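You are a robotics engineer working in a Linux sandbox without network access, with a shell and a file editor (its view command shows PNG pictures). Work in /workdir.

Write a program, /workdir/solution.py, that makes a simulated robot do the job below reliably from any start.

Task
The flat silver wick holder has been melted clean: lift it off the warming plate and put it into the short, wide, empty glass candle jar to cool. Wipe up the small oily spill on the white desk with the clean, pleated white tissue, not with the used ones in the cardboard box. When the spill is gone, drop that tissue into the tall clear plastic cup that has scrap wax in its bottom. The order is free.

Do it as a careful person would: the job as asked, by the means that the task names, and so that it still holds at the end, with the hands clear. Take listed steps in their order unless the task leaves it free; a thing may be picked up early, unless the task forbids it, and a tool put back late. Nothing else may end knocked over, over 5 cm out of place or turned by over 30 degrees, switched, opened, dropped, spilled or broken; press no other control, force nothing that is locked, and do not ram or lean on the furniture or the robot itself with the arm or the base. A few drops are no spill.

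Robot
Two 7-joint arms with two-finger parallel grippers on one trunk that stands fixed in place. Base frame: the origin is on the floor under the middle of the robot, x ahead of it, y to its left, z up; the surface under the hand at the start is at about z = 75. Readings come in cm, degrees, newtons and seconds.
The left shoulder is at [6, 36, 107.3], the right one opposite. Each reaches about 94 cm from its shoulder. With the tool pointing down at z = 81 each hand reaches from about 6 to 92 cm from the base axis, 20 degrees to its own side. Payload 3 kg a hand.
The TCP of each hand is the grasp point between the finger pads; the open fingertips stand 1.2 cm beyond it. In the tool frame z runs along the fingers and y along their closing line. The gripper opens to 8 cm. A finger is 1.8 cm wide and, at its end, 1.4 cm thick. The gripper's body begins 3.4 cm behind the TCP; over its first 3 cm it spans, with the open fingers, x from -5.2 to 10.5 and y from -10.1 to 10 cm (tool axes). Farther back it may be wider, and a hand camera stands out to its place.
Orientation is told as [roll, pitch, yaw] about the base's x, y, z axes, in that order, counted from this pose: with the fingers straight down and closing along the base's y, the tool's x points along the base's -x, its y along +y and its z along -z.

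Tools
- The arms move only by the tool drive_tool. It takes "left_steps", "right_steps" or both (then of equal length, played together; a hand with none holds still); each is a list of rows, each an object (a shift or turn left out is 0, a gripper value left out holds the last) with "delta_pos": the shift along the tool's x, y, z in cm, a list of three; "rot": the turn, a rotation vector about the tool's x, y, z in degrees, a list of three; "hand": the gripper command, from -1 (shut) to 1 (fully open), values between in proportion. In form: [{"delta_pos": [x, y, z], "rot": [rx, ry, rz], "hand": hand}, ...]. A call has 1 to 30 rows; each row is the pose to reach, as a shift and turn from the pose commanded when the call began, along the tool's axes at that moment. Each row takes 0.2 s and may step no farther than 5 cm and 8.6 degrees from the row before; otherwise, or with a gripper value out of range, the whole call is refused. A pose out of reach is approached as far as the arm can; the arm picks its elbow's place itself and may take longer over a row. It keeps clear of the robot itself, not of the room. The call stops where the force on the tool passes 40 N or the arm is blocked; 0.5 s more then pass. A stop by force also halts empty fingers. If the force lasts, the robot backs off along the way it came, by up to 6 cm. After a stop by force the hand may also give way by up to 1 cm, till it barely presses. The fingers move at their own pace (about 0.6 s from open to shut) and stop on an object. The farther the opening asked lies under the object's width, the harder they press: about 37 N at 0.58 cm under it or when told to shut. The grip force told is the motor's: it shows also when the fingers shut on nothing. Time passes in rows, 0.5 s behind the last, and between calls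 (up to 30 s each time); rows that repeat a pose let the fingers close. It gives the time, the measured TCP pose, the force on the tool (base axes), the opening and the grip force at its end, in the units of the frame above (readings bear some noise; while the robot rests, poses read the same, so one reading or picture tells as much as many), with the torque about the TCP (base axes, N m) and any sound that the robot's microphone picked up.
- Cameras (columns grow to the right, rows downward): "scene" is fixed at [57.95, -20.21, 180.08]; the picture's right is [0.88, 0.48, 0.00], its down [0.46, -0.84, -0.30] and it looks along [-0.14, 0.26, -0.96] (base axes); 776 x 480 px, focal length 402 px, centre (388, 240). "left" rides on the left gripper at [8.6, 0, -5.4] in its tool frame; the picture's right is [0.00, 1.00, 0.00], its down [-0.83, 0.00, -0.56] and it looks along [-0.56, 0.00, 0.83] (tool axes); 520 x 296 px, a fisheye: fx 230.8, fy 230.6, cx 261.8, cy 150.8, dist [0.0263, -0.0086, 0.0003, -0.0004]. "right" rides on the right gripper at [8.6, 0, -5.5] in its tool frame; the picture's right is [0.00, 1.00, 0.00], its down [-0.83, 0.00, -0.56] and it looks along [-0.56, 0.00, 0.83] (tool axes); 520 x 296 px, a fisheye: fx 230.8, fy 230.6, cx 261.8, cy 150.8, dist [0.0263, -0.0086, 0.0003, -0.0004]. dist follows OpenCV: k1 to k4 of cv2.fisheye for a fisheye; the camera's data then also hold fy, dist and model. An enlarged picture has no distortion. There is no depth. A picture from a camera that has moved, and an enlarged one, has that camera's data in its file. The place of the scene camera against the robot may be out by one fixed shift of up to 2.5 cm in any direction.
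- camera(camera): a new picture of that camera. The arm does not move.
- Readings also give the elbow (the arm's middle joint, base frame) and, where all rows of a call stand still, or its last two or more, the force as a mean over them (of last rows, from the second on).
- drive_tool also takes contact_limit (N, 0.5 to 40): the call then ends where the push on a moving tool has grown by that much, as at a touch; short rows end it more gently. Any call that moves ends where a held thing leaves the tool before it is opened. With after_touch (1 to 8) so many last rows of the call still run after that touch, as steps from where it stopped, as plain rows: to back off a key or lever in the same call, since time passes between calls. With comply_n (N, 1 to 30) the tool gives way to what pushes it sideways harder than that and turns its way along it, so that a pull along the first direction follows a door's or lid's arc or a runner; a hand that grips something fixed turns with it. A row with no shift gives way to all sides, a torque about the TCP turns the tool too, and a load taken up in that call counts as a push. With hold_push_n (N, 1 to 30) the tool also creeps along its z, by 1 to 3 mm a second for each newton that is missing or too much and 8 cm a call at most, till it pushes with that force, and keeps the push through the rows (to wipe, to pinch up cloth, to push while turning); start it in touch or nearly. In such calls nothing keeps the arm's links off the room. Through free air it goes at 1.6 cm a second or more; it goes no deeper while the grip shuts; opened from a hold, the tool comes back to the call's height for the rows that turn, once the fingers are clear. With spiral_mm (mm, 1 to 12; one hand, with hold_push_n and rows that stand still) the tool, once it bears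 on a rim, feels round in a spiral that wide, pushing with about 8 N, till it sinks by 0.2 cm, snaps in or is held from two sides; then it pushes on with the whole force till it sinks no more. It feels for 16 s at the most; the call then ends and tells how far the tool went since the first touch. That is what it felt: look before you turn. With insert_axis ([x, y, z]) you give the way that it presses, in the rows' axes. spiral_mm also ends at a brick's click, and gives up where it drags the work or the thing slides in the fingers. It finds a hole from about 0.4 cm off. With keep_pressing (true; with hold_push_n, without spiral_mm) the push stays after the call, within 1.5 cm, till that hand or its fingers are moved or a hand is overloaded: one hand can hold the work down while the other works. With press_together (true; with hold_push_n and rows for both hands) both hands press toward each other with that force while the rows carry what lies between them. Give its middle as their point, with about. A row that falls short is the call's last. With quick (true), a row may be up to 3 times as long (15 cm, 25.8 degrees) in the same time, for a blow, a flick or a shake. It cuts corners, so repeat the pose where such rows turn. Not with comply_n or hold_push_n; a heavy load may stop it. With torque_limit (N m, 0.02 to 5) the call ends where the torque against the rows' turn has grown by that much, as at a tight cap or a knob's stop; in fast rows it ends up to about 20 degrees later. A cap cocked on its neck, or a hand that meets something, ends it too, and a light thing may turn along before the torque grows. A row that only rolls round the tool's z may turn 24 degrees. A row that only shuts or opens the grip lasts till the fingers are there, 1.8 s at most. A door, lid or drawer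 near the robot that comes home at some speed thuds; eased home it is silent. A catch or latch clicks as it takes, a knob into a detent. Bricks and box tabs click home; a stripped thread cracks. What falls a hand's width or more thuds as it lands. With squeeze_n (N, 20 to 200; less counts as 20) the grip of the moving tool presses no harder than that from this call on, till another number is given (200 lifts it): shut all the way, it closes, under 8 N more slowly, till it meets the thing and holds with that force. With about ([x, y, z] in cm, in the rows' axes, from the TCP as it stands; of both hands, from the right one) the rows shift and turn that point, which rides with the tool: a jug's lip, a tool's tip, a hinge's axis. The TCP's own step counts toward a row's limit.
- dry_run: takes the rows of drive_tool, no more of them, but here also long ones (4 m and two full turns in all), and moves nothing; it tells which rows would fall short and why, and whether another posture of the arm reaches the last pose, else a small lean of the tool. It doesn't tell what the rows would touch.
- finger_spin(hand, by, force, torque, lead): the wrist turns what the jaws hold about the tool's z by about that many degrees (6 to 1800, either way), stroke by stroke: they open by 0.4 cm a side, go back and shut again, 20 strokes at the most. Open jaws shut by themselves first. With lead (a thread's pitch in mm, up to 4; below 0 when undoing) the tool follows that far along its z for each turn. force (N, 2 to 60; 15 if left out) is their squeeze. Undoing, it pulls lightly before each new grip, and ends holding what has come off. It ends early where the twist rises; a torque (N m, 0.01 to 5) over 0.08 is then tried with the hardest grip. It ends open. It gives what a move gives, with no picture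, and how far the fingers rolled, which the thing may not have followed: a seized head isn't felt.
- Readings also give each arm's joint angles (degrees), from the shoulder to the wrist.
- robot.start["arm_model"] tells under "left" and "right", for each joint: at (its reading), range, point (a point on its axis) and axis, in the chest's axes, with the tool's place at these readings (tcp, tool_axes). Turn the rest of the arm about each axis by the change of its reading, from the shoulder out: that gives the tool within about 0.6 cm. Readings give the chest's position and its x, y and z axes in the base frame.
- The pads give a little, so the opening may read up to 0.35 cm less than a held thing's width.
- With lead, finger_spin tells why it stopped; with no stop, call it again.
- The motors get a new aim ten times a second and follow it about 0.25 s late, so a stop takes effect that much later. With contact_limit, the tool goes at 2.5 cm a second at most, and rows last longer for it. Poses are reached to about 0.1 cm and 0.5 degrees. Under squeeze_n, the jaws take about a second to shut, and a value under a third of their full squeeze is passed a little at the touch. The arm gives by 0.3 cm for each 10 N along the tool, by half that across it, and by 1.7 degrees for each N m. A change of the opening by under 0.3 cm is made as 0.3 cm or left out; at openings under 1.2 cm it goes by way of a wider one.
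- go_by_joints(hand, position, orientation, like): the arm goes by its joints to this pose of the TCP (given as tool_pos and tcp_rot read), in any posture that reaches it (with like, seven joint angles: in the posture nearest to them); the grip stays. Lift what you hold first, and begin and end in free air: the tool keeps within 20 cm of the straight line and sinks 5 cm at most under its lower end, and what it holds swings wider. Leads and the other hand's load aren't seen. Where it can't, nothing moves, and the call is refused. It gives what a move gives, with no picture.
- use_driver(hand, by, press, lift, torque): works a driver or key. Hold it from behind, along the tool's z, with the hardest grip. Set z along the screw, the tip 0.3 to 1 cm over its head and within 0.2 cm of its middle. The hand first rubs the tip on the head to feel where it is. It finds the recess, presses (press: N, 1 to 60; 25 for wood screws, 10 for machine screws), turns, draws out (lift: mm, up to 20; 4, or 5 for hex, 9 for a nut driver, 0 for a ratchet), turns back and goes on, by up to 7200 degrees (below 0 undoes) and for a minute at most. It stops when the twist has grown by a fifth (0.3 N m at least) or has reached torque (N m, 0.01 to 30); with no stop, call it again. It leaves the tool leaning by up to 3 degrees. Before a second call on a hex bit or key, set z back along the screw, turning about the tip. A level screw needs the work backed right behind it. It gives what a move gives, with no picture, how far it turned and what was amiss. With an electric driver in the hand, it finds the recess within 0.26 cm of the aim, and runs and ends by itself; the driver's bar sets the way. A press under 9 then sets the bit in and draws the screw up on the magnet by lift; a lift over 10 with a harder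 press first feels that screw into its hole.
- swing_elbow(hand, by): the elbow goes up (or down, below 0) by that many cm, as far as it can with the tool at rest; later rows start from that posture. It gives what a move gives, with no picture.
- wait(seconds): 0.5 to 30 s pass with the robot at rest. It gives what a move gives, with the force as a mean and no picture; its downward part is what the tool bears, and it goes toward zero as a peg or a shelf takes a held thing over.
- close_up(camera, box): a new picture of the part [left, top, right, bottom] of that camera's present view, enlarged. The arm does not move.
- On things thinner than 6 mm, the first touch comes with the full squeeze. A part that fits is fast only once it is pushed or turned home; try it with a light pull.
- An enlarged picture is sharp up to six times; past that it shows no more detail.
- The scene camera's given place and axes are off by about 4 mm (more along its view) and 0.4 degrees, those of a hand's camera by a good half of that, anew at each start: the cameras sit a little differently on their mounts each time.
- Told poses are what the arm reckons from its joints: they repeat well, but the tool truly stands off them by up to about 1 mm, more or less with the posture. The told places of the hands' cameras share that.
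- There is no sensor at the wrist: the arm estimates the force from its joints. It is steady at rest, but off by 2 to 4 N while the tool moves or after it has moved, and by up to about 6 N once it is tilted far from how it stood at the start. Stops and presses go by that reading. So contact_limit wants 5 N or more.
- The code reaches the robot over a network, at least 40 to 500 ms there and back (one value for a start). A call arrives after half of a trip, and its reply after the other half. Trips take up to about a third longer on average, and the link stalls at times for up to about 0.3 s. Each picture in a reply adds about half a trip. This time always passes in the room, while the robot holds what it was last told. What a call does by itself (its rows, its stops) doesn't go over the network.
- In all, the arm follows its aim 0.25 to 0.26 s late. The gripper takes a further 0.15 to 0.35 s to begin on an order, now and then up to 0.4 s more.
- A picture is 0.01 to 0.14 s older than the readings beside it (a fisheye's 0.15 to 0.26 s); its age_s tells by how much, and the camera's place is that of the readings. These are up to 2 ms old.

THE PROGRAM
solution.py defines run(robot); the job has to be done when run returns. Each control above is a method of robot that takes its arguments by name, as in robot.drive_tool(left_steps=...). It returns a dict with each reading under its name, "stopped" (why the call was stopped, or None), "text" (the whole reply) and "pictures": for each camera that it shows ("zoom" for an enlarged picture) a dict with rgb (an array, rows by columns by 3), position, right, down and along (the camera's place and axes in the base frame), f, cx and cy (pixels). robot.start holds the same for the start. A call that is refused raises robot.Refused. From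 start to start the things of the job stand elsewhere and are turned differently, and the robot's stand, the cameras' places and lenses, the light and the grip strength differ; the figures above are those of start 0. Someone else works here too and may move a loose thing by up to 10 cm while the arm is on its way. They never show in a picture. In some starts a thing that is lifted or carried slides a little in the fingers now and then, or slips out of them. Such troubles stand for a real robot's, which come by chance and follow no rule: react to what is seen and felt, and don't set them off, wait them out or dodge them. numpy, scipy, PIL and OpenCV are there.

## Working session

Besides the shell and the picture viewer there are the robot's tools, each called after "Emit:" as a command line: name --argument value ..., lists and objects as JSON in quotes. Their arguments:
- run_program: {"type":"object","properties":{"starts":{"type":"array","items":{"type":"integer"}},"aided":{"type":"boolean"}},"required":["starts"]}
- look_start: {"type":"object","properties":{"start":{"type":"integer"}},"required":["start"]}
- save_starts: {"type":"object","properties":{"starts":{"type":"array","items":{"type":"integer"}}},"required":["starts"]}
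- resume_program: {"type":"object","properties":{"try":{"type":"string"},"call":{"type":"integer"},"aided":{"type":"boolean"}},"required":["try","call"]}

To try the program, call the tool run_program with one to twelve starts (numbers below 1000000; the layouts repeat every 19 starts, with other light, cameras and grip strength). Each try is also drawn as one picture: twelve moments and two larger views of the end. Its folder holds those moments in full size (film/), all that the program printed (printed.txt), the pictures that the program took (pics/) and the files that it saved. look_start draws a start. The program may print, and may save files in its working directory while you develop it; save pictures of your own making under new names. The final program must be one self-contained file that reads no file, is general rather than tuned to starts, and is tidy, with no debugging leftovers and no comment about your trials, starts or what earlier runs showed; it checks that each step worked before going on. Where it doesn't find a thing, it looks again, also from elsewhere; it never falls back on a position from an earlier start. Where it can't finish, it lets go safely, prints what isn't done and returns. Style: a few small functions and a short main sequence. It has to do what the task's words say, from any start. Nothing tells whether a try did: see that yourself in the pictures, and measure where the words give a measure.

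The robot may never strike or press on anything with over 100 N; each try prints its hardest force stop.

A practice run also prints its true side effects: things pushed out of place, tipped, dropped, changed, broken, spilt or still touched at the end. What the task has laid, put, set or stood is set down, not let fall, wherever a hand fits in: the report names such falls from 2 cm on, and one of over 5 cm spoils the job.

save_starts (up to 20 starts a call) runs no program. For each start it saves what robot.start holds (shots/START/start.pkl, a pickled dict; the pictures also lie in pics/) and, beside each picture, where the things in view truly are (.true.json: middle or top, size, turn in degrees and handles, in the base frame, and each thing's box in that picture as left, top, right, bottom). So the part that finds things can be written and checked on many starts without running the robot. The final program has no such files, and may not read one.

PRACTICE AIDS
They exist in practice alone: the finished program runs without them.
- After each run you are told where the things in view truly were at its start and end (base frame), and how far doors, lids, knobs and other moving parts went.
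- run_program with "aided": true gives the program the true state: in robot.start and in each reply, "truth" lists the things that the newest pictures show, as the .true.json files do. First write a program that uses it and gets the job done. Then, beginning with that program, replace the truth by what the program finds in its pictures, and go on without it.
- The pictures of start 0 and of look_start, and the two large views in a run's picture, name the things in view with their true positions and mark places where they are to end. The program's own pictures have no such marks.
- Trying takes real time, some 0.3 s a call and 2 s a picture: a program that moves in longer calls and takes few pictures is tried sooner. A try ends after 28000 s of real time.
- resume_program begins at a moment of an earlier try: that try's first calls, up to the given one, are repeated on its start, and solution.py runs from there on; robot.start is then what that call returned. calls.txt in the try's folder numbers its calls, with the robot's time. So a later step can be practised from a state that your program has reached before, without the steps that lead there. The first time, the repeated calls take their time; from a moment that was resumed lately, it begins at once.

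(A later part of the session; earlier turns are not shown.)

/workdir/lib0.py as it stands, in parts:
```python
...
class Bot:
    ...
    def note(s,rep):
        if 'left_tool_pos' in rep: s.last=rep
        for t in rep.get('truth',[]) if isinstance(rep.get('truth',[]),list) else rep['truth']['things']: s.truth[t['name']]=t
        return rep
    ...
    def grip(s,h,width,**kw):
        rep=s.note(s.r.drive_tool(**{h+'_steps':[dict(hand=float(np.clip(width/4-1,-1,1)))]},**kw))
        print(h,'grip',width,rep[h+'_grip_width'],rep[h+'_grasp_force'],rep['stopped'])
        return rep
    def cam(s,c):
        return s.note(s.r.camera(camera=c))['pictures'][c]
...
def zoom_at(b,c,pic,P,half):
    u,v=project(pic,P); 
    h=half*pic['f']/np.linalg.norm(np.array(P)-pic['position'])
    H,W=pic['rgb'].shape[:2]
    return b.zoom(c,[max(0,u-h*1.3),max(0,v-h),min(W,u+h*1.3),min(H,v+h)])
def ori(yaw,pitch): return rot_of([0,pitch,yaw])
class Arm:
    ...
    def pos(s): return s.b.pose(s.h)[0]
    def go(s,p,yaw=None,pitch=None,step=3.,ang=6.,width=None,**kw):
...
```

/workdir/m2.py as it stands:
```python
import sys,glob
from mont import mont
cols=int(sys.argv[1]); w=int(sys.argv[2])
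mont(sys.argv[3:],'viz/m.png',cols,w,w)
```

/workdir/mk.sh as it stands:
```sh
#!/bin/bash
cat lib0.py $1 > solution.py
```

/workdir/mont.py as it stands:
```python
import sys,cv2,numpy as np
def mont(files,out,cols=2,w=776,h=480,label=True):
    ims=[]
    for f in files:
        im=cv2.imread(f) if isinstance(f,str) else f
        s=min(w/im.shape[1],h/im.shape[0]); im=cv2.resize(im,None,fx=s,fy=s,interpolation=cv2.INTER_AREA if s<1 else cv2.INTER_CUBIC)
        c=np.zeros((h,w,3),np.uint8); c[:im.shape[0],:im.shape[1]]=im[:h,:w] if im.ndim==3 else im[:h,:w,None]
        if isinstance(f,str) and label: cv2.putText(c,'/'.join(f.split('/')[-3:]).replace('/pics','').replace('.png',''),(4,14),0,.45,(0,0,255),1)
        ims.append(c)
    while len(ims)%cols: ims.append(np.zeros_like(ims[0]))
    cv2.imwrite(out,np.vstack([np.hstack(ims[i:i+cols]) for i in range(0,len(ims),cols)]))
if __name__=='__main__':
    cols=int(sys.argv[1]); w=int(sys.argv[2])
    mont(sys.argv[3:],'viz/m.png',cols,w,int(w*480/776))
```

Emit:
run_program --starts '[0]' --aided true

```text
start 0: the program ran to its end; ended at 50 s after 30 calls; force stops 0; side effects: none; picture: runs/004_start0/film.png
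truly, at the start (base frame, cm): waxy wick holder middle [68.7, 14.8, 86.5], turned -86.0 degrees; empty candle jar middle [37.4, 27.8, 79.4], turned 67.0 degrees; tissue middle [63.9, -12.7, 75.5], its own corners [[56.7, -11.7, 75.0], [62.5, -19.8, 75.2], [71.1, -13.8, 75.4], [65.1, -5.5, 75.0]], 85% lying open; plastic cup middle [63.8, -26.2, 82.5], turned -7.0 degrees; warming plate dial middle [60.2, 17.5, 79.5], turned to 0.0 degrees (shut 0.0, open 210.0); warming plate middle [69.1, 20.1, 80.6], turned -82.0 degrees; warming plate switch middle [71.8, 5.6, 80.6], turned to -0.0 degrees (shut 0.0, open 24.0); front box flap middle [92.1, 3.1, 97.4], turned to 181.1 degrees (shut 0.0, open 200.0); used tissue middle [97.8, 2.9, 95.9], its own corners [[95.9, 3.3, 98.5], [96.5, 1.3, 97.9], [101.2, -0.5, 94.3], [97.9, 7.5, 95.4]], 90% lying open
truly, at the end (base frame, cm): waxy wick holder middle [37.4, 28.0, 80.0], turned -99.0 degrees; empty candle jar middle [37.4, 27.9, 79.4], turned 67.0 degrees; tissue middle [63.9, -12.7, 75.5], its own corners [[56.7, -11.7, 75.0], [62.5, -19.8, 75.2], [71.1, -13.8, 75.4], [65.1, -5.5, 75.0]], 85% lying open; plastic cup middle [63.8, -26.2, 82.5], turned -7.0 degrees; warming plate dial middle [60.2, 17.5, 79.5], turned to 0.0 degrees (shut 0.0, open 210.0); warming plate middle [69.1, 20.1, 80.6], turned -82.0 degrees; heat gun middle [65.0, 50.2, 77.4], turned -103.0 degrees
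truly, parts that move: warming plate dial turns from 0 (shut) to 210 (open) degrees: 0 at the start, 0 to 0 on the way, 0 at the end; warming plate switch turns from 0 (shut) to 24 (open) degrees: -0 at the start, -0 to -0 on the way, -0 at the end; front box flap turns from 0 (shut) to 200 (open) degrees: 181.1 at the start, 181.1 to 181.1 on the way, 181.1 at the end; left box flap turns from 0 (shut) to 200 (open) degrees: 158.1 at the start, 158.1 to 158.1 on the way, 158.1 at the end; tare key slides from 0 (shut) to 2 (open) mm: -0 at the start, -0 to -0 on the way, -0 at the end; heat gun switch turns from 0 (shut) to 24 (open) degrees: -0 at the start, -0 to -0 on the way, -0 at the end
s much as was asked; the commanded pose now lies on the row's line, as far along as the tool got
left to [68.89 12.06 87.86] -86 35 at [68.92 12.01 87.85] [-0.2, 35.2, -86.1] F [0.5, -1.5, 0.4] w 5.01 q [ 25  47   6  76 -33  80 -44] t 18.1 None
left grip 0 1.9 28.9 None
left to [68.92 12.01 91.85] -86 35 at [68.94 12.07 91.84] [0.0, 34.8, -86.0] F [1.1, -0.9, 0.3] w 1.88 q [ 25  44   6  77 -33  83 -45] t 22.4 None
{'name': 'waxy wick holder', 'centre': [68.7, 14.7, 90.5], 'size': [10.5, 2.9, 0.8], 'yaw': -86.0, 'tilt': 1, 'foot_top_z': [90.0, 91.0]}
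holder in hand [ 1.40335282 -0.05595585  2.60721495]
far [ 5.59655131 -0.0489802   5.94779574]
left to [ 68.94  12.07 101.84] -86 35 at [ 68.83  12.04 101.85] [-0.1, 35.1, -86.1] F [0.3, -0.8, -1.3] w 1.88 q [ 25  38   6  72 -32  92 -50] t 24.5 None
left to [ 37.59  28.61 100.  ] -100 -35 at [37.65 28.56 99.94] [0.4, -34.9, -100.3] F [0.2, -0.6, -1.7] w 1.88 q [  10  -31  -13  162   32   60 -120] t 28.9 None
{'name': 'waxy wick holder', 'centre': [37.6, 28.2, 97.0], 'size': [10.5, 2.9, 0.8], 'yaw': -100.0, 'tilt': 69, 'foot_top_z': [92.0, 102.0]}
left to [37.59 28.61 94.08] -100 -35 at [37.55 28.63 94.06] [-0.5, -34.9, -99.5] F [-1.3, -0.2, -1.5] w 1.88 q [  13  -22  -15  164   38   51 -128] t 31.1 None
left to [37.59 28.61 85.58] -100 -35 at [37.63 28.52 85.62] [-0.1, -35.3, -99.7] F [-0.3, 0.6, -1.3] w 1.88 q [  19   -4  -18  162   55   42 -147] t 35.8 None
left to [37.59 28.61 83.08] -100 -35 at [37.62 28.56 83.66] [0.4, -35.0, -100.5] F [-0.7, -0.3, -0.9] w 1.88 q [  20    0  -17  161   60   41 -152] t 41.7 stopped in row 23 (left hand): the force on the tool changed by as much as was asked; the commanded pose now lies on the row's line, as far along as the tool got
{'name': 'waxy wick holder', 'centre': [37.5, 28.2, 80.7], 'size': [10.5, 2.9, 0.8], 'yaw': -100.0, 'tilt': 68, 'foot_top_z': [75.7, 85.8]}
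left grip 3.4 3.36 0.1 None
{'name': 'waxy wick holder', 'centre': [37.4, 28.0, 80.0], 'size': [10.5, 2.9, 0.8], 'yaw': -99.0, 'tilt': 51, 'foot_top_z': [75.7, 84.4]}
left to [37.77 29.63 89.87] -100 -35 at [37.78 29.67 89.65] [0.3, -34.9, -99.9] F [0.4, 0.4, -1.6] w 3.39 q [  15  -13  -18  164   44   46 -138] t 46.3 None
left to [36.71 23.86 97.4 ] -100 20 at [36.73 23.8  97.48] [-0.2, 20.0, -100.4] F [-0.5, -0.3, -0.9] w 3.39 q [  3 -30  29 161  -7  52 -69] t 49.0 None
{'name': 'waxy wick holder', 'centre': [37.4, 28.0, 80.0], 'size': [10.5, 2.9, 0.8], 'yaw': -99.0, 'tilt': 51, 'foot_top_z': [75.7, 84.4]}
```

```bash
cd /workdir; head -c 2600 runs/004_start0/printed.txt | cut -c1-600; python3 mont.py 3 520 $(ls runs/004_start0/pics/*left.png | sed -n 3,11p)
```

```text
right to [ 35 -55 120] 0 0 at [ 35.   -54.98 119.98] [0.2, -0.1, 0.0] F [-0.6, 1.1, -1.6] w 8.01 q [ -8 -41 -18 135 -12  85 -21] t 3.1 None
left to [ 45  25 115] 0 0 at [ 44.96  25.02 115.02] [-0.1, -0.1, 0.0] F [0.0, -0.3, -0.4] w 8.01 q [ 12 -28   3 135   2  73  14] t 5.1 None
{'stopped': None, 'text': 'every row is in reach', 'every row is in reach': '', 'truth': [{'name': 'waxy wick holder', 'centre': [68.7, 14.8, 86.5], 'size': [10.5, 2.9, 0.8], 'yaw': -86.0, 'tilt': 1, 'foot_top_z': [86.0, 87.0]}, {'name': 'empty candle jar', 'centre': [37.4, 27.8, 79.4], 'size': [8.0, 7.8, 8.8], 'yaw': 67.0, 'tilt': 0, 'foot_top_z': [75.0, 83.8]}, {'name': 'tissue', 'centre': [63.9, -12.7, 75.5], 'corners': [[71.1, -13.8, 75.4], [65.1, -5.5, 75.0], [56.7, -11.7, 75.0], [62.5, -19.8, 75.2]], 'top_z': 76.4, 'own_corners': [[56.7, -11.7, 75.0], [62.5, -19.8, 75.2], [71.1, -13.8, 7
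left to [68.89 12.06 99.7 ] -86 35 at [68.92 12.08 99.68] [-0.1, 35.3, -86.2] F [0.4, -2.2, -0.6] w 5.01 q [ 25  39   6  73 -32  90 -49] t 10.5 None
left to [68.89 12.06 88.9 ] -86 35 at [68.85 11.99 88.86] [0.2, 34.9, -85.8] F [0.3, -0.6, 0.9] w 5.01 q [ 25  46   6  77 -33  80 -44] t 12.6 None
left to [68.89 12.06 86.7 ] -86 35 at [68.92 12.03 87.76] [0.0, 34.8, -86.0] F [0.3, -1.3, 1.1] w 5.01 q [ 25  47   6  77 -33  80 -44] t 17.1 stopped in row 16 (left hand): the force on the tool changed by as much as was asked; the commanded pose now lies on the row's line, as far along as the tool got
left to [68.89 12.06 87.86] -86 35 at [68.92 12.01 87.85] [-0.2, 35.2, -86.1] F [0.5, -1.5, 0.4] w 5.01 q [ 25  47   6  76 -33  80 -44] t 18.1 None
left grip 0 1.9 28.9 None
left to [68.92 12.01 91.85] -86 35 at [68.94 12.07 91.84] [0.0, 34.8, -86.0] F [1.1, -0.9, 0.3] w 1.88 q [ 25  44   6  77 -33  83 -45] t 22.4 None
{'name': 'waxy wick holder', 'centre': [68.7, 14.7, 90.5], 'size': [10.5, 2.9, 0.8], 'yaw': -86.0, 'tilt': 1, 'foot_top_z': [90.0, 91.0]}
holder in hand [ 1.40335282 -0.05595585  2.60721495]
far [ 5.59655131 -0.0489802   5.94779574]
left to [ 68.94  12.07
```

View /workdir/viz/m.png

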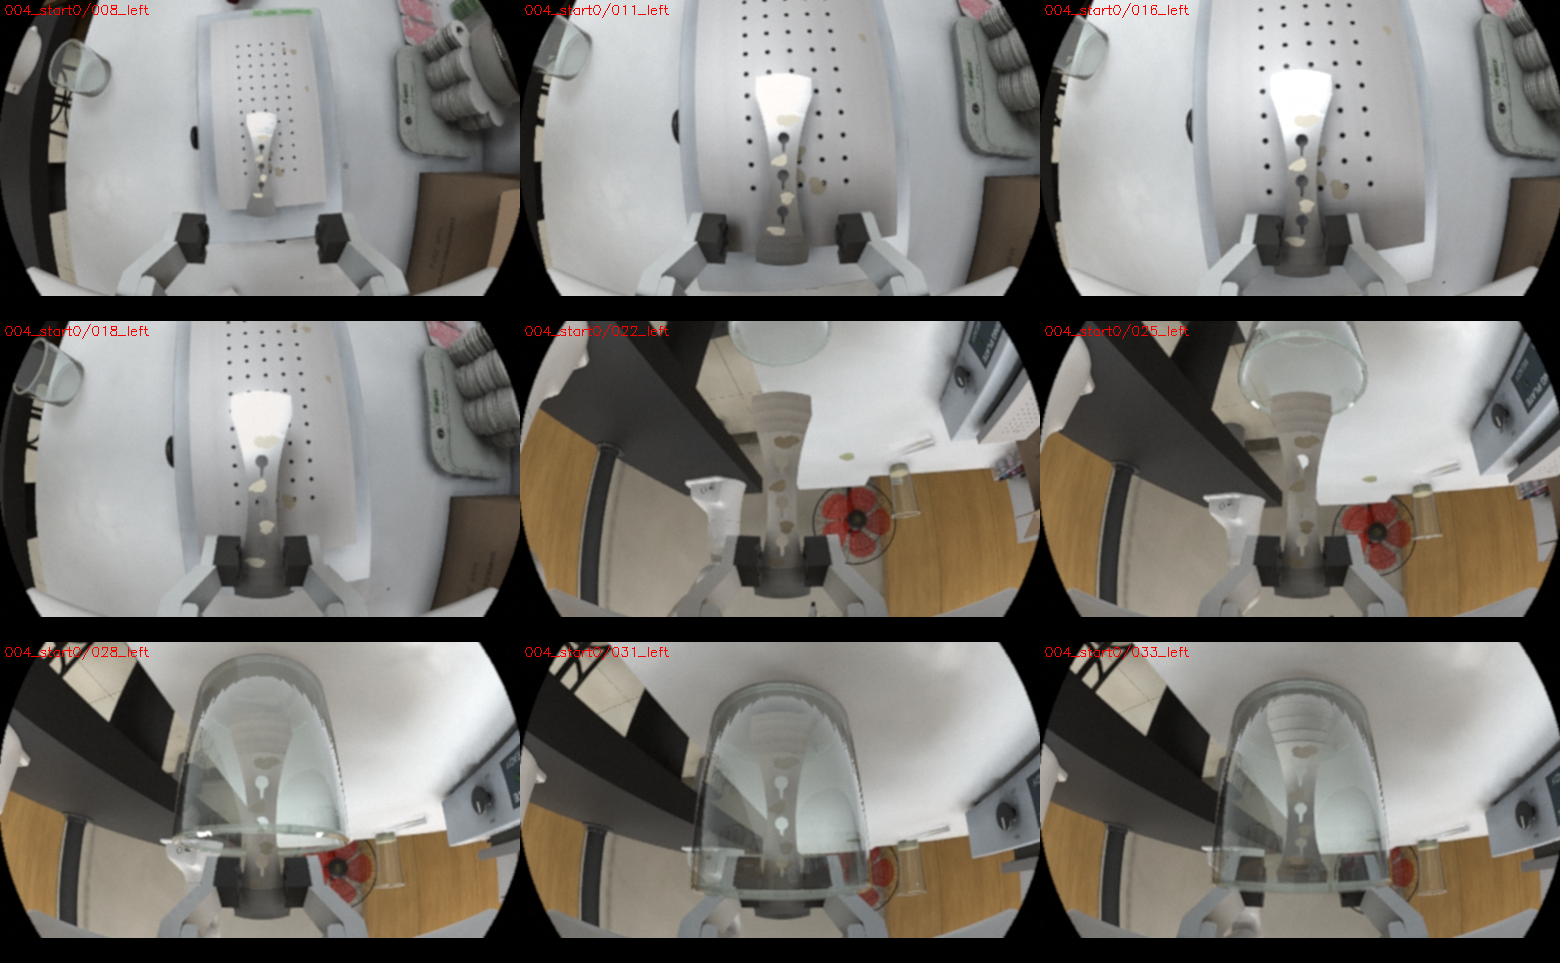

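```bash
cd /workdir; cat >> lib0.py <<'EOF'
def tz(b,n='tissue'):
    t=b.truth[n]; print('   ',n,t['centre'],t.get('own_corners'),t.get('top_z'),t.get('lies_open'))
def watch(b,P,half=8,c='left'):
    pic=b.cam(c); return zoom_at(b,c,pic,P,half)
EOF
cat > e4.py <<'EOF'
def run(robot):
    b=Bot(robot); L=Arm(b,'left'); A=Arm(b,'right')
    A.go([35,-45,120]); 
    L.go([52,20,100]); L.go([50,16,95],90,-25)
    sc=b.cam('scene'); T=dict(b.truth); tc=np.array(T['tissue']['centre']); cc=np.array(T['plastic cup']['centre'])
    z=zoom_at(b,'scene',sc,tc+[-15,-3,0],9)
    A.go([tc[0]-12,tc[1],100],0,30); pic=b.cam('right'); z=zoom_at(b,'right',pic,tc+[-15,-3,0],8)
    im=z['rgb'].astype(float); m=(im[...,1]-im[...,2])>25; v,u=np.nonzero(m); 
    d=z['along']+z['right']*(u.mean()-z['cx'])/z['f']+z['down']*(v.mean()-z['cy'])/z['f']; sp=z['position']+d*(75-z['position'][2])/d[2]; print('spill',sp,m.sum())
    A.go([tc[0],tc[1],90],35,0,width=5)
    A.go([tc[0],tc[1],77.5]); watch(b,tc)
    A.go([tc[0],tc[1],75.5],step=.1,contact_limit=6); watch(b,tc); tz(b)
    A.go(A.pos()+[0,0,.05])
    b.grip('right',0); watch(b,tc); tz(b); b.cam('right')
    A.go(A.pos()+[0,0,8],step=1); watch(b,A.pos()); tz(b); b.cam('right')
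    A.go([sp[0],sp[1],84])
    A.go([sp[0],sp[1],78]); watch(b,sp)
    A.go([sp[0],sp[1],75.5],step=.1,contact_limit=6); watch(b,sp); tz(b)
    A.go(A.pos()+[0,0,8],step=1);A.go(A.pos()+[8,0,0],step=1); watch(b,sp); tz(b)
    A.go([sp[0],sp[1],84])
    A.go([sp[0],sp[1],78]); 
    A.go([sp[0],sp[1],75.5],step=.1,contact_limit=6)
    rows=[dict(delta_pos=[x,0,0]) for x in [1,2,3,2,1,0,-1,-2,-3,-2,-1,0]]
    rep=b.note(robot.drive_tool(right_steps=rows,hold_push_n=5)); print(rep['text'][:900]); watch(b,sp)
    A.go(A.pos()+[0,0,8],step=1);A.go(A.pos()+[8,0,0],step=1); watch(b,sp); tz(b); b.cam('right')
    A.go(np.r_[A.pos()[:2],100],0); A.go([cc[0],cc[1],100]); b.cam('right'); watch(b,cc+[0,0,8],12)
    A.go([cc[0],cc[1],87.5],step=.5,contact_limit=6); b.cam('right'); watch(b,cc+[0,0,8],12); tz(b)
    b.grip('right',3); watch(b,cc+[0,0,4],12); tz(b)
    A.go([cc[0],cc[1],100]); watch(b,cc+[0,0,4],12); tz(b)
EOF
./mk.sh e4.py
```

```text
(no output)
```

Emit:
run_program --starts '[18]' --aided true

```text
start 18: the program crashed; ended at 21 s after 12 calls; force stops 0; side effects: none; picture: runs/005_start18/film.png
truly, at the start (base frame, cm): waxy wick holder middle [66.8, 17.7, 86.6], turned -80.0 degrees; empty candle jar middle [45.9, 27.3, 79.4], turned 45.0 degrees; tissue middle [58.9, -12.7, 75.5], its own corners [[51.7, -11.7, 75.0], [57.5, -19.8, 75.2], [66.1, -13.8, 75.4], [60.1, -5.5, 75.0]], 85% lying open; plastic cup middle [71.8, -17.4, 82.5], turned -26.0 degrees; warming plate dial middle [55.2, 17.5, 79.5], turned to 0.0 degrees (shut 0.0, open 210.0); warming plate middle [64.1, 20.1, 80.6], turned -82.0 degrees; front box flap middle [87.1, 3.1, 97.4], turned to 181.1 degrees (shut 0.0, open 200.0)
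truly, at the end (base frame, cm): waxy wick holder middle [66.8, 17.7, 86.6], turned -80.0 degrees; empty candle jar middle [45.9, 27.3, 79.4], turned 45.0 degrees; tissue middle [58.9, -12.7, 75.5], its own corners [[51.7, -11.7, 75.0], [57.5, -19.8, 75.2], [66.1, -13.8, 75.4], [60.1, -5.5, 75.0]], 85% lying open; plastic cup middle [71.8, -17.4, 82.5], turned -26.0 degrees; warming plate dial middle [55.2, 17.5, 79.5], turned to 0.0 degrees (shut 0.0, open 210.0); warming plate switch middle [66.8, 5.5, 80.6], turned to -0.0 degrees (shut 0.0, open 24.0); warming plate middle [64.1, 20.1, 80.6], turned -82.0 degrees; front box flap middle [87.1, 3.1, 97.4], turned to 181.1 degrees (shut 0.0, open 200.0); heat gun middle [60.0, 50.2, 77.4], turned -103.0 degrees; soft wad of shredded paper middle [96.3, -2.1, 89.8]; used tissue middle [92.8, 2.9, 95.9], its own corners [[90.9, 3.3, 98.5], [91.5, 1.3, 97.9], [96.2, -0.5, 94.3], [92.9, 7.4, 95.4]], 90% lying open; pressed bale of shredded paper middle [95.7, 8.8, 90.4], turned -88.0 degrees; cardboard box middle [100.0, 3.6, 86.0], turned -88.0 degrees
truly, parts that move: warming plate dial turns from 0 (shut) to 210 (open) degrees: 0 at the start, 0 to 0 on the way, 0 at the end; front box flap turns from 0 (shut) to 200 (open) degrees: 181.1 at the start, 181.1 to 181.1 on the way, 181.1 at the end; warming plate switch turns from 0 (shut) to 24 (open) degrees: -0 at the start, -0 to -0 on the way, -0 at the end; heat gun switch turns from 0 (shut) to 24 (open) degrees: -0 at the start, -0 to -0 on the way, -0 at the end; right box flap turns from 0 (shut) to 200 (open) degrees: 136.1 at the start, 136.1 to 136.1 on the way, 136.1 at the end
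right to [ 35 -45 120] 0 0 at [ 35.05 -45.06 120.01] [0.0, -0.1, 0.0] F [0.6, 0.4, 0.5] w 7.99 q [ -2 -48 -10 140  -8  87  -8] t 2.8 None
left to [ 52  20 100] 0 0 at [ 51.94  19.98 100.07] [0.0, 0.0, 0.0] F [2.3, -0.6, 3.9] w 7.99 q [  8  -5  11 136   1  49  18] t 4.9 None
left to [50 16 95] 90 -25 at [50.02 16.05 94.89] [-0.2, -25.0, 90.2] F [1.2, -1.8, 3.4] w 7.99 q [-67 -58  92 128  38  67  90] t 10.5 None
right to [ 46.9 -12.7 100. ] 0 30 at [ 46.8  -12.72 100.15] [0.1, 30.1, 0.0] F [-0.8, -0.5, -0.3] w 7.99 q [ 13   8  12 118  11  82  21] t 15.2 None
spill [ 41.86131863 -16.95627712  75.        ] 4884
right to [ 58.9 -12.7  90. ] 35 0 at [ 59.02 -12.6   89.88] [-0.1, 0.1, 34.9] F [-0.1, -0.9, 1.2] w 5.0 q [ 12  19  12 121  -6  41  -7] t 18.7 None
right to [ 58.9 -12.7  77.5] 35 0 at [ 58.89 -12.64  77.59] [0.1, -0.3, 35.1] F [0.2, -1.8, -0.1] w 5.0 q [ 14  34   9 120 -11  27  -4] t 20.4 None
Traceback (most recent call last):
  File "solution.py", line 86, in run
    A.go([tc[0],tc[1],77.5]); watch(b,tc)
                              ~~~~~^^^^^^
  File "solution.py", line 75, in watch
    pic=b.cam(c); return zoom_at(b,c,pic,P,half)
                         ~~~~~~~^^^^^^^^^^^^^^^^
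  File "solution.py", line 51, in zoom_at
    return b.zoom(c,[max(0,u-h*1.3),max(0,v-h),min(W,u+h*1.3),min(H,v+h)])
           ~~~~~~^^^^^^^^^^^^^^^^^^^^^^^^^^^^^^^^^^^^^^^^^^^^^^^^^^^^^^^^^
  File "solution.py", line 38, in zoom
    return s.note(s.r.close_up(camera=c,box=[int(round(b)) for b in box]))['pictures']['zoom']
                  ~~~~~~~~~~~~^^^^^^^^^^^^^^^^^^^^^^^^^^^^^^^^^^^^^^^^^^^
Refused: -161 is not a number from 0 to 296
```

```bash
cd /workdir; sed -i 's/L.go(\[52,20,100\]); L.go(\[50,16,95\],90,-25)/L.go([42,15,105],-80,-20); L.go([42,14,90])/' e4.py; ./mk.sh e4.py
```

```text
(no output)
```

Emit:
run_program --starts '[18]' --aided true

```text
start 18: the program ran to its end; ended at 82 s after 62 calls; force stops 0; side effects: plastic cup was pushed out of place; plastic cup is still touched; tissue was laid on the spill, not wiped over it; picture: runs/006_start18/film.png
truly, at the start (base frame, cm): waxy wick holder middle [66.8, 17.7, 86.6], turned -80.0 degrees; empty candle jar middle [45.9, 27.3, 79.4], turned 45.0 degrees; tissue middle [58.9, -12.7, 75.5], its own corners [[51.7, -11.7, 75.0], [57.5, -19.8, 75.2], [66.1, -13.8, 75.4], [60.1, -5.5, 75.0]], 85% lying open; plastic cup middle [71.8, -17.4, 82.5], turned -26.0 degrees; warming plate dial middle [55.2, 17.5, 79.5], turned to 0.0 degrees (shut 0.0, open 210.0); warming plate middle [64.1, 20.1, 80.6], turned -82.0 degrees; front box flap middle [87.1, 3.1, 97.4], turned to 181.1 degrees (shut 0.0, open 200.0)
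truly, at the end (base frame, cm): waxy wick holder middle [66.8, 17.7, 86.6], turned -80.0 degrees; empty candle jar middle [45.9, 27.3, 79.4], turned 45.0 degrees; tissue middle [71.4, -17.9, 91.4], its own corners [[68.7, -17.2, 94.4], [71.3, -20.4, 93.7], [72.0, -19.1, 92.1], [73.2, -15.0, 91.0]], 20% lying open; plastic cup middle [71.8, -17.4, 94.9], turned -25.0 degrees; warming plate dial middle [55.2, 17.5, 79.5], turned to 0.0 degrees (shut 0.0, open 210.0); warming plate middle [64.1, 20.1, 80.6], turned -82.0 degrees; front box flap middle [87.1, 3.1, 97.4], turned to 181.1 degrees (shut 0.0, open 200.0); warming plate switch middle [66.8, 5.5, 80.6], turned to -0.0 degrees (shut 0.0, open 24.0); right box flap middle [100.5, -10.9, 100.2], turned to 136.1 degrees (shut 0.0, open 200.0); used tissue middle [92.8, 2.9, 95.9], its own corners [[90.9, 3.3, 98.5], [91.5, 1.3, 97.9], [96.2, -0.5, 94.3], [92.9, 7.4, 95.4]], 90% lying open; soft wad of shredded paper middle [96.3, -2.1, 89.8]; dye bottle cap middle [101.4, -21.1, 81.1], turned -54.0 degrees; dye bottle cap middle [101.4, -26.0, 81.1], turned -125.0 degrees; silicone stirrer middle [103.0, -22.6, 82.4], turned -116.0 degrees; pressed bale of shredded paper middle [95.7, 8.8, 90.4], turned -88.0 degrees; dye bottle middle [101.4, -21.1, 78.6], turned -54.0 degrees
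truly, parts that move: warming plate dial turns from 0 (shut) to 210 (open) degrees: 0 at the start, 0 to 0 on the way, 0 at the end; front box flap turns from 0 (shut) to 200 (open) degrees: 181.1 at the start, 181.1 to 181.1 on the way, 181.1 at the end; warming plate switch turns from 0 (shut) to 24 (open) degrees: -0 at the start, -0 to -0 on the way, -0 at the end; right box flap turns from 0 (shut) to 200 (open) degrees: 136.1 at the start, 136.1 to 136.1 on the way, 136.1 at the end
 8 153 -15  10   4] t 47.8 None
right to [ 41.93 -17.33  75.5 ] 35 0 at [ 41.9  -17.38  76.35] [-0.1, -0.1, 34.9] F [0.9, -1.0, 2.0] w 0.22 q [ 18  20   6 152 -17   8   5] t 52.3 stopped in row 19 (right hand): the force on the tool changed by as much as was asked; the commanded pose now lies on the row's line, as far along as the tool got
time: 55.4
left_tool_pos: [42.03, 14.03, 89.97]
left_tcp_rot: [0.0, -20.0, -80.0]
left_wrist_force: [2.8, -3.5, 0.7]
left_ft_torque: [0.45, 0.16, -0.2]
left_grip_width: 7.99
left_grasp_force: 0.0
left_joint angles: [45.4, -4.9, -13.2, 156.9, 44.7, 19.6, -89.2]
left_elbow: [11.11, 33.49, 139.5]
right_tool_pos: [41.91, -17.29, 76.34]
right_tcp_rot: [-0.1, -0.2, 34.9]
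right_wrist_force: [2.2, -1.8, 4.1]
right_ft_torque: [0.28, 0.29, -0.15]
right_grip_width: 0.22
right_grasp_force: 7.0
right_joint angles: [17.7, 20.6, 6.1, 152.2, -16.7, 7.4, 5.0]
right_elbow: [23.61, -29.52, 133.99]
right joints allow a turn about the tool's z of: [170.0, -250.0]
chest position: [-0.01, 0.0, 107.3]
chest axes: [[1.0, 0.0, 0.0], [0.0, 1.0, -0.0001], [0.0, 0.0001, 1.0]]
right to [ 41.91 -17.29  84.34] 35 0 at [ 41.93 -17.33  84.15] [0.1, 0.3, 35.2] F [0.3, -1.8, 0.3] w 0.22 q [ 10   5  17 155  -4  20  -5] t 58.1 None
right to [ 49.93 -17.33  84.15] 35 0 at [ 49.91 -17.33  84.18] [0.4, 0.0, 34.8] F [-0.3, -0.3, -0.1] w 0.22 q [  8  14  14 142  -7  25  -7] t 60.3 None
    tissue [49.9, -17.5, 82.9] [[45.6, -19.5, 81.0], [49.8, -21.2, 81.6], [54.2, -18.1, 80.4], [51.1, -13.9, 81.1]] 84.7 0.31
right to [ 49.91 -17.33 100.  ] 0 0 at [ 49.89 -17.32 100.02] [-0.3, 0.1, 0.1] F [1.0, -0.9, -0.9] w 0.22 q [  9  -7  14 138   2  49  22] t 62.9 None
right to [ 71.8 -17.4 100. ] 0 0 at [ 71.78 -17.38 100.07] [0.1, 0.0, 0.3] F [0.2, -1.2, -0.3] w 0.22 q [ 7 28 10 91 -5 62 18] t 65.2 None
right to [ 71.8 -17.4  87.5] 0 0 at [ 71.8  -17.42  87.56] [0.1, -0.2, -0.2] F [0.5, -1.9, 0.7] w 0.22 q [ 8 37  9 95 -7 48 20] t 72.4 None
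    tissue [71.8, -17.6, 87.1] [[68.1, -17.4, 88.8], [70.0, -20.5, 87.1], [72.9, -20.7, 86.7], [74.2, -15.3, 87.3]] 89.7 0.23
right grip 3 2.32 0.1 None
    tissue [71.4, -17.9, 79.0] [[68.7, -17.2, 82.0], [71.2, -20.4, 81.2], [72.0, -19.1, 79.7], [73.2, -14.9, 78.6]] 82.1 0.2
right to [ 71.8 -17.4 100. ] 0 0 at [ 71.85 -17.41  99.92] [-0.3, 0.1, 0.2] F [2.0, -0.9, -0.4] w 2.32 q [ 8 28  9 90 -5 62 19] t 81.0 None
    tissue [71.4, -17.9, 91.4] [[68.7, -17.2, 94.4], [71.3, -20.4, 93.7], [72.0, -19.1, 92.1], [73.2, -15.0, 91.0]] 94.5 0.2
```

```bash
cd /workdir; sed -n 5,22p runs/006_start18/printed.txt | cut -c1-200; python3 m2.py 4 380 $(ls runs/006_start18/pics/*zoom.png | sed -n 2,16p)
```

```text
spill [ 41.92527225 -17.3336256   75.        ] 2161
right to [ 58.9 -12.7  90. ] 35 0 at [ 58.87 -12.79  89.94] [0.0, -0.1, 35.0] F [0.6, -0.5, 0.4] w 5.0 q [ 12  19  12 121  -6  40  -7] t 14.9 None
right to [ 58.9 -12.7  77.5] 35 0 at [ 58.9  -12.65  77.6 ] [0.1, -0.1, 35.0] F [0.5, -1.0, 1.4] w 5.0 q [ 14  34   9 119 -11  27  -4] t 16.6 None
right to [ 58.9 -12.7  75.5] 35 0 at [ 58.99 -12.71  76.31] [0.1, -0.1, 34.9] F [-0.1, -1.3, 1.2] w 5.0 q [ 15  36   8 119 -11  26  -4] t 21.0 stopped in row 17 (right hand): the force on the tool cha
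    tissue [58.9, -12.7, 75.4] [[51.7, -11.8, 75.0], [57.7, -19.9, 75.8], [66.2, -13.9, 75.5], [60.1, -5.4, 75.0]] 76.7 0.88
right to [ 58.99 -12.71  76.36] 35 0 at [ 58.99 -12.71  76.31] [0.1, -0.1, 34.9] F [-0.1, -1.3, 1.1] w 5.0 q [ 15  36   8 119 -11  26  -4] t 22.3 None
right grip 0 0.22 7.5 None
    tissue [58.9, -12.8, 75.6] [[53.1, -12.9, 76.7], [57.0, -18.3, 75.5], [64.5, -13.8, 75.7], [61.3, -7.2, 75.0]] 76.9 0.52
right to [ 58.93 -12.66  84.33] 35 0 at [ 58.87 -12.71  84.36] [-0.1, 0.0, 35.4] F [0.5, -0.8, -1.1] w 0.22 q [ 13  26  11 121  -8  34  -6] t 31.0 None
    tissue [58.9, -12.8, 82.9] [[53.0, -13.7, 81.6], [56.8, -18.0, 81.4], [64.4, -12.7, 81.1], [61.3, -7.7, 81.1]] 85.0 0.42
right to [ 41.93 -17.33  84.  ] 35 0 at [ 41.96 -17.26  83.93] [-0.1, -0.1, 34.9] F [0.9, -1.5, -1.1] w 0.22 q [ 12   5  14 155  -4  20  -4] t 33.6 None
right to [ 41.93 -17.33  78.  ] 35 0 at [ 41.87 -17.34  78.03] [-0.1, 0.1, 34.9] F [2.2, -0.2, 1.6] w 0.22 q [ 16  17   8 153 -14  10   3] t 34.6 None
right to [ 41.93 -17.33  75.5 ] 35 0 at [ 41.94 -17.31  76.34] [-0.1, 0.1, 34.9] F [0.4, -1.1, 1.3] w 0.22 q [ 18  20   6 152 -16   8   4] t 39.8 stopped in row 20 (right hand): the force on the tool 
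    tissue [41.9, -17.4, 75.5] [[36.2, -17.4, 76.4], [39.7, -22.7, 75.1], [47.5, -18.4, 75.9], [44.1, -11.9, 75.0]] 77.0 0.49
right to [ 41.94 -17.31  84.34] 35 0 at [ 41.93 -17.31  84.24] [0.4, 0.1, 34.9] F [0.7, -1.0, -0.2] w 0.22 q [ 11   5  16 155  -3  20  -6] t 42.6 None
right to [ 49.93 -17.31  84.24] 35 0 at [ 49.96 -17.34  84.31] [-0.1, 0.0, 34.9] F [-0.3, -0.4, -0.2] w 0.22 q [ 10  13  13 142  -7  25  -7] t 44.8 None
    tissue [50.0, -17.4, 82.7] [[44.8, -19.2, 80.7], [47.4, -22.2, 81.1], [55.1, -16.9, 80.4], [52.5, -12.8, 80.6]] 84.8 0.29
right to [ 41.93 -17.33  84.  ] 35 0 at [ 41.97 -17.37  84.03] [-0.1, -0.3, 35.3] F [2.2, 0.0, -1.2] w 0.22 q [ 11   5  15 155  -4  19  -5] t 46.6 None
```

View /workdir/viz/m.png

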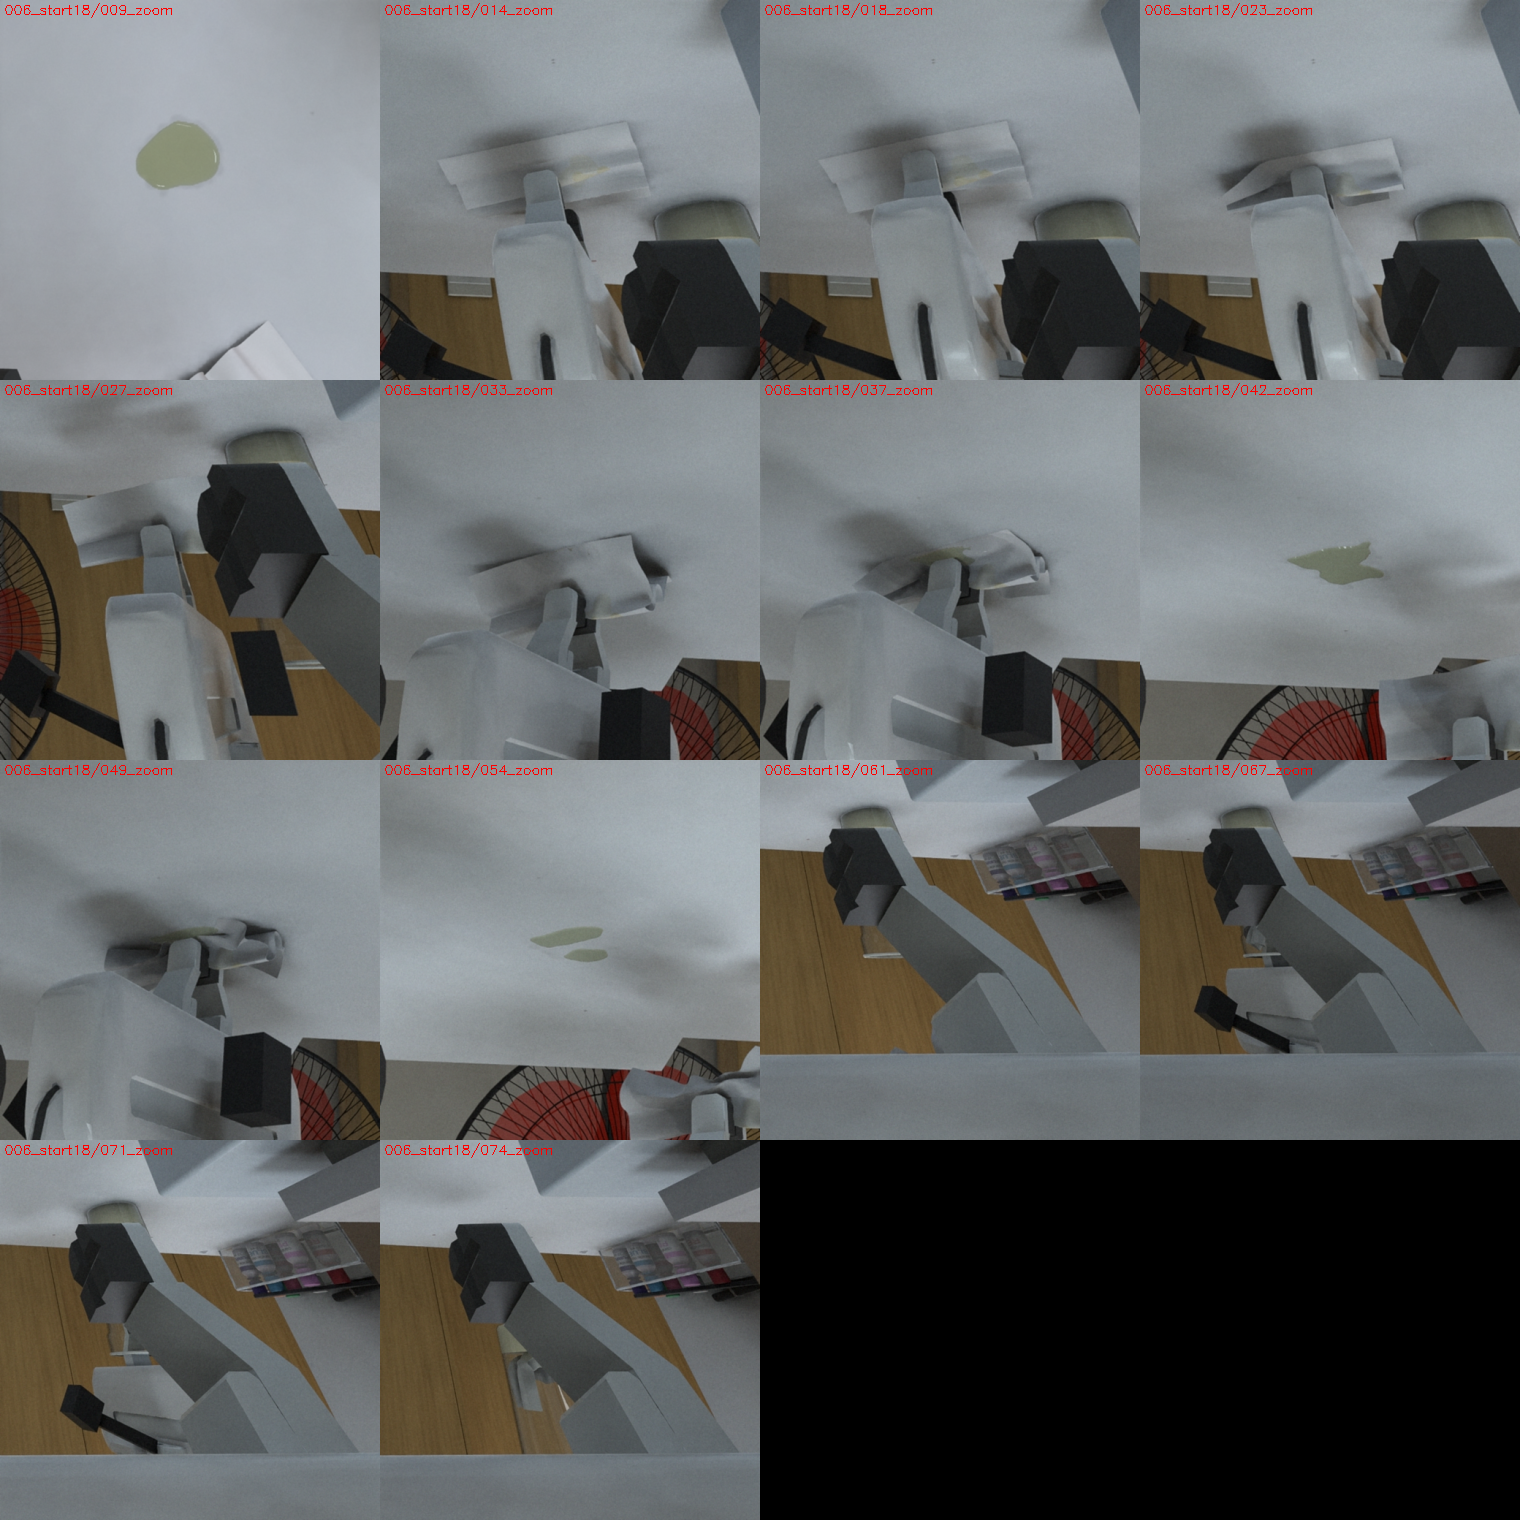

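```bash
cd /workdir; cat > e5.py <<'EOF'
def run(robot):
    b=Bot(robot); L=Arm(b,'left'); A=Arm(b,'right')
    L.go([40,45,120]); A.go([35,-45,120]);  
    sc=b.cam('scene'); A.go([55,-12,110]); b.cam('right'); T=dict(b.truth); tc=np.array(T['tissue']['centre']); cc=np.array(T['plastic cup']['centre'])
    A.go([tc[0]-12,tc[1],100],0,30); pic=b.cam('right'); z=zoom_at(b,'right',pic,tc+[-17,-4.5,0],8)
    im=z['rgb'].astype(float); g=im[...,1]-im[...,2]; m=g>np.median(g)+20; v,u=np.nonzero(m); 
    d=z['along']+z['right']*(u.mean()-z['cx'])/z['f']+z['down']*(v.mean()-z['cy'])/z['f']; sp=z['position']+d*(75-z['position'][2])/d[2]; print('spill',sp,m.sum())
    A.go([tc[0],tc[1],90],35,0,width=6)
    A.go([tc[0],tc[1],77.5])
    A.go([tc[0],tc[1],75.5],step=.1,contact_limit=6)
    b.grip('right',0); tz(b)
    A.go(A.pos()+[0,0,8],step=1); b.cam('right'); tz(b)
    ex=ori(35,0)[:,0]; ey=ori(35,0)[:,1]
    s=sp-7*ex
    A.go([s[0],s[1],84])
    A.go([s[0],s[1],77.5])
    A.go([s[0],s[1],75.5],step=.1,contact_limit=6)
    W=[(7,0),(11,0),(11,1.3),(3,1.3),(3,-1.3),(11,-1.3),(11,-2.5),(3,-2.5),(3,2.5),(11,2.5)]
    pts=[np.zeros(2)]
    for w in W:
        a=pts[-1]; n=int(np.ceil(np.linalg.norm(w-a)/1.0)); pts+=[a+(w-a)*k/n for k in range(1,n+1)]
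    for i in range(1,len(pts),30):
        rows=[dict(delta_pos=[*(p-pts[i-1]),0]) for p in pts[i:i+30]]
        rep=b.note(robot.drive_tool(right_steps=rows,hold_push_n=5)); print(rep['time'],rep['right_tool_pos'],rep['right_wrist_force'],rep['right_grip_width'],rep['right_grasp_force'],rep['stopped']); b.cam('right'); tz(b)
    A.go(A.pos()+[0,0,8],step=1);A.go([sp[0]+8,sp[1],92],0,30); watch(b,sp,8,'right'); tz(b)
    A.go(np.r_[A.pos()[:2],100],0,0); A.go([cc[0],cc[1],100]); b.cam('right');tz(b)
    A.go([cc[0],cc[1],87.7],step=.5,contact_limit=6); b.cam('right'); tz(b)
    A.go([cc[0],cc[1],88.8],step=.5); b.cam('right'); tz(b)
    b.grip('right',1.8); b.cam('right'); tz(b)
    A.go([cc[0],cc[1],100]); A.go([cc[0]-4,cc[1],100],0,30);  watch(b,cc,8,'right'); tz(b)
EOF
./mk.sh e5.py
```

```text
(no output)
```

Emit:
run_program --starts '[15]' --aided true

```text
start 15: the program ran to its end; ended at 80 s after 39 calls; force stops 0; side effects: none; picture: runs/007_start15/film.png
truly, at the start (base frame, cm): waxy wick holder middle [62.3, 17.9, 86.6], turned 71.0 degrees; empty candle jar middle [41.6, 24.4, 79.4], turned -45.0 degrees; tissue middle [58.9, -12.7, 75.5], its own corners [[51.7, -11.7, 75.0], [57.5, -19.8, 75.2], [66.1, -13.8, 75.4], [60.1, -5.5, 75.0]], 85% lying open; plastic cup middle [78.1, -20.8, 82.5], turned 107.0 degrees; warming plate dial middle [55.2, 17.5, 79.5], turned to 0.0 degrees (shut 0.0, open 210.0); warming plate middle [64.1, 20.1, 80.6], turned -82.0 degrees; warming plate switch middle [66.8, 5.5, 80.6], turned to -0.0 degrees (shut 0.0, open 24.0)
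truly, at the end (base frame, cm): waxy wick holder middle [62.3, 17.9, 86.6], turned 71.0 degrees; empty candle jar middle [41.6, 24.4, 79.4], turned -45.0 degrees; tissue middle [77.9, -21.9, 79.4], its own corners [[75.3, -19.7, 80.0], [76.9, -23.6, 81.5], [80.2, -22.6, 82.3], [79.8, -20.6, 77.4]], 14% lying open; plastic cup middle [78.1, -20.8, 82.5], turned 107.0 degrees; front box flap middle [87.1, 3.1, 97.4], turned to 181.1 degrees (shut 0.0, open 200.0); right box flap middle [100.5, -10.9, 100.2], turned to 136.1 degrees (shut 0.0, open 200.0); soft wad of shredded paper middle [96.3, -2.1, 89.8]; used tissue middle [92.8, 2.9, 95.9], its own corners [[90.9, 3.3, 98.5], [91.5, 1.3, 97.9], [96.2, -0.5, 94.3], [92.9, 7.4, 95.4]], 90% lying open; dye bottle cap middle [101.4, -21.1, 81.1], turned -54.0 degrees; dye bottle cap middle [101.4, -26.0, 81.1], turned -125.0 degrees; silicone stirrer middle [103.0, -22.6, 82.4], turned -116.0 degrees; warming plate switch middle [66.8, 5.5, 80.6], turned to -0.0 degrees (shut 0.0, open 24.0); dye bottle cap middle [102.1, -29.2, 81.1], turned -96.0 degrees; dye bottle middle [101.4, -21.1, 78.6], turned -54.0 degrees; dye bottle middle [101.4, -26.0, 78.6], turned -125.0 degrees; dye bottle cap middle [104.4, -19.6, 81.1], turned -78.0 degrees
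truly, parts that move: warming plate dial turns from 0 (shut) to 210 (open) degrees: 0 at the start, 0 to 0 on the way, 0 at the end; warming plate switch turns from 0 (shut) to 24 (open) degrees: -0 at the start, -0 to -0 on the way, -0 at the end; front box flap turns from 0 (shut) to 200 (open) degrees: 181.1 at the start, 181.1 to 181.1 on the way, 181.1 at the end; right box flap turns from 0 (shut) to 200 (open) degrees: 136.1 at the start, 136.1 to 136.1 on the way, 136.1 at the end
9 -17  15   7] t 36.9 stopped in row 15 (right hand): the force on the tool changed by as much as was asked; the commanded pose now lies on the row's line, as far along as the tool got
43.8 [41.24, -19.12, 76.37] [2.3, 1.2, 6.3] 0.22 6.5 None
    tissue [41.1, -18.7, 75.5] [[37.1, -16.9, 76.8], [38.1, -21.3, 75.0], [45.3, -20.8, 75.0], [42.7, -14.6, 75.0]] 77.2 0.34
50.1 [37.32, -17.08, 76.36] [2.2, -0.4, 3.6] 0.22 6.4 None
    tissue [37.2, -17.3, 75.4] [[31.9, -18.5, 75.0], [37.5, -20.2, 75.0], [41.5, -18.3, 75.0], [37.2, -13.4, 75.0]] 76.6 0.35
right to [ 37.32 -17.08  84.36] 35 0 at [ 37.24 -17.15  84.17] [-0.2, 0.2, 34.9] F [0.9, -0.7, -0.6] w 0.22 q [ 12   0  20 162  -1  18  -3] t 53.0 None
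right to [ 49.94 -16.91  92.  ] 0 30 at [ 49.94 -16.91  92.06] [0.2, 30.1, 0.1] F [0.0, -0.7, -1.5] w 0.22 q [  7  17  14 118   7  74  17] t 55.4 None
    tissue [49.1, -17.3, 90.6] [[44.6, -17.2, 89.3], [47.9, -19.0, 90.2], [50.2, -19.6, 87.8], [50.2, -16.2, 87.3]] 93.3 0.2
right to [ 49.94 -16.91 100.  ] 0 0 at [ 50.03 -16.9   99.92] [-0.3, 0.2, -0.1] F [0.2, 0.3, -0.3] w 0.22 q [  9  -6  15 137   2  49  22] t 58.3 None
right to [ 78.1 -20.8 100. ] 0 0 at [ 78.11 -20.73 100.2 ] [0.1, -0.1, -0.1] F [0.3, -1.1, -0.2] w 0.22 q [ 4 39 11 73 -7 69 15] t 61.9 None
    tissue [78.0, -21.0, 98.5] [[74.2, -19.9, 95.4], [76.7, -22.9, 97.4], [80.2, -23.4, 96.5], [80.7, -20.0, 96.2]] 100.4 0.22
right to [ 78.1 -20.8  87.7] 0 0 at [ 78.07 -20.81  87.68] [0.1, -0.1, 0.0] F [0.2, -0.4, 1.3] w 0.22 q [ 5 46  9 78 -8 56 16] t 69.5 None
    tissue [78.0, -20.9, 86.5] [[74.8, -19.5, 87.0], [76.3, -23.1, 85.2], [80.6, -23.5, 87.7], [80.2, -18.4, 84.6]] 88.0 0.22
right to [ 78.1 -20.8  88.8] 0 0 at [ 78.13 -20.75  88.7 ] [0.1, -0.1, 0.0] F [0.6, -0.3, -0.2] w 0.22 q [ 5 46  9 78 -8 57 16] t 72.2 None
    tissue [78.1, -20.9, 87.2] [[74.8, -19.5, 87.0], [76.7, -22.8, 86.0], [80.6, -23.5, 87.7], [80.3, -19.1, 85.0]] 88.9 0.2
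right grip 1.8 1.84 0.0 None
    tissue [77.9, -21.9, 79.4] [[75.3, -19.7, 80.0], [76.9, -23.6, 81.5], [80.2, -22.6, 82.3], [79.8, -20.6, 77.4]] 82.3 0.14
right to [ 78.1 -20.8 100. ] 0 0 at [ 78.04 -20.81 100.09] [0.1, -0.1, 0.0] F [0.9, -0.1, 0.7] w 1.84 q [ 5 38 10 73 -6 69 15] t 76.4 None
right to [ 74.1 -20.8 100. ] 0 30 at [ 74.97 -20.83  99.92] [-0.1, 22.8, -0.1] F [1.8, -0.7, -0.8] w 1.84 q [  8  64  10  26  -4 113  14] t 78.5 None
    tissue [77.9, -21.9, 79.4] [[75.3, -19.7, 80.0], [76.9, -23.6, 81.5], [80.2, -22.6, 82.3], [79.8, -20.6, 77.4]] 82.3 0.14
```

```bash
cd /workdir; python3 mont.py 3 460 $(ls runs/007_start15/pics/*.png | tail -n 11 | sed '6d;7d')
```

```text
(no output)
```

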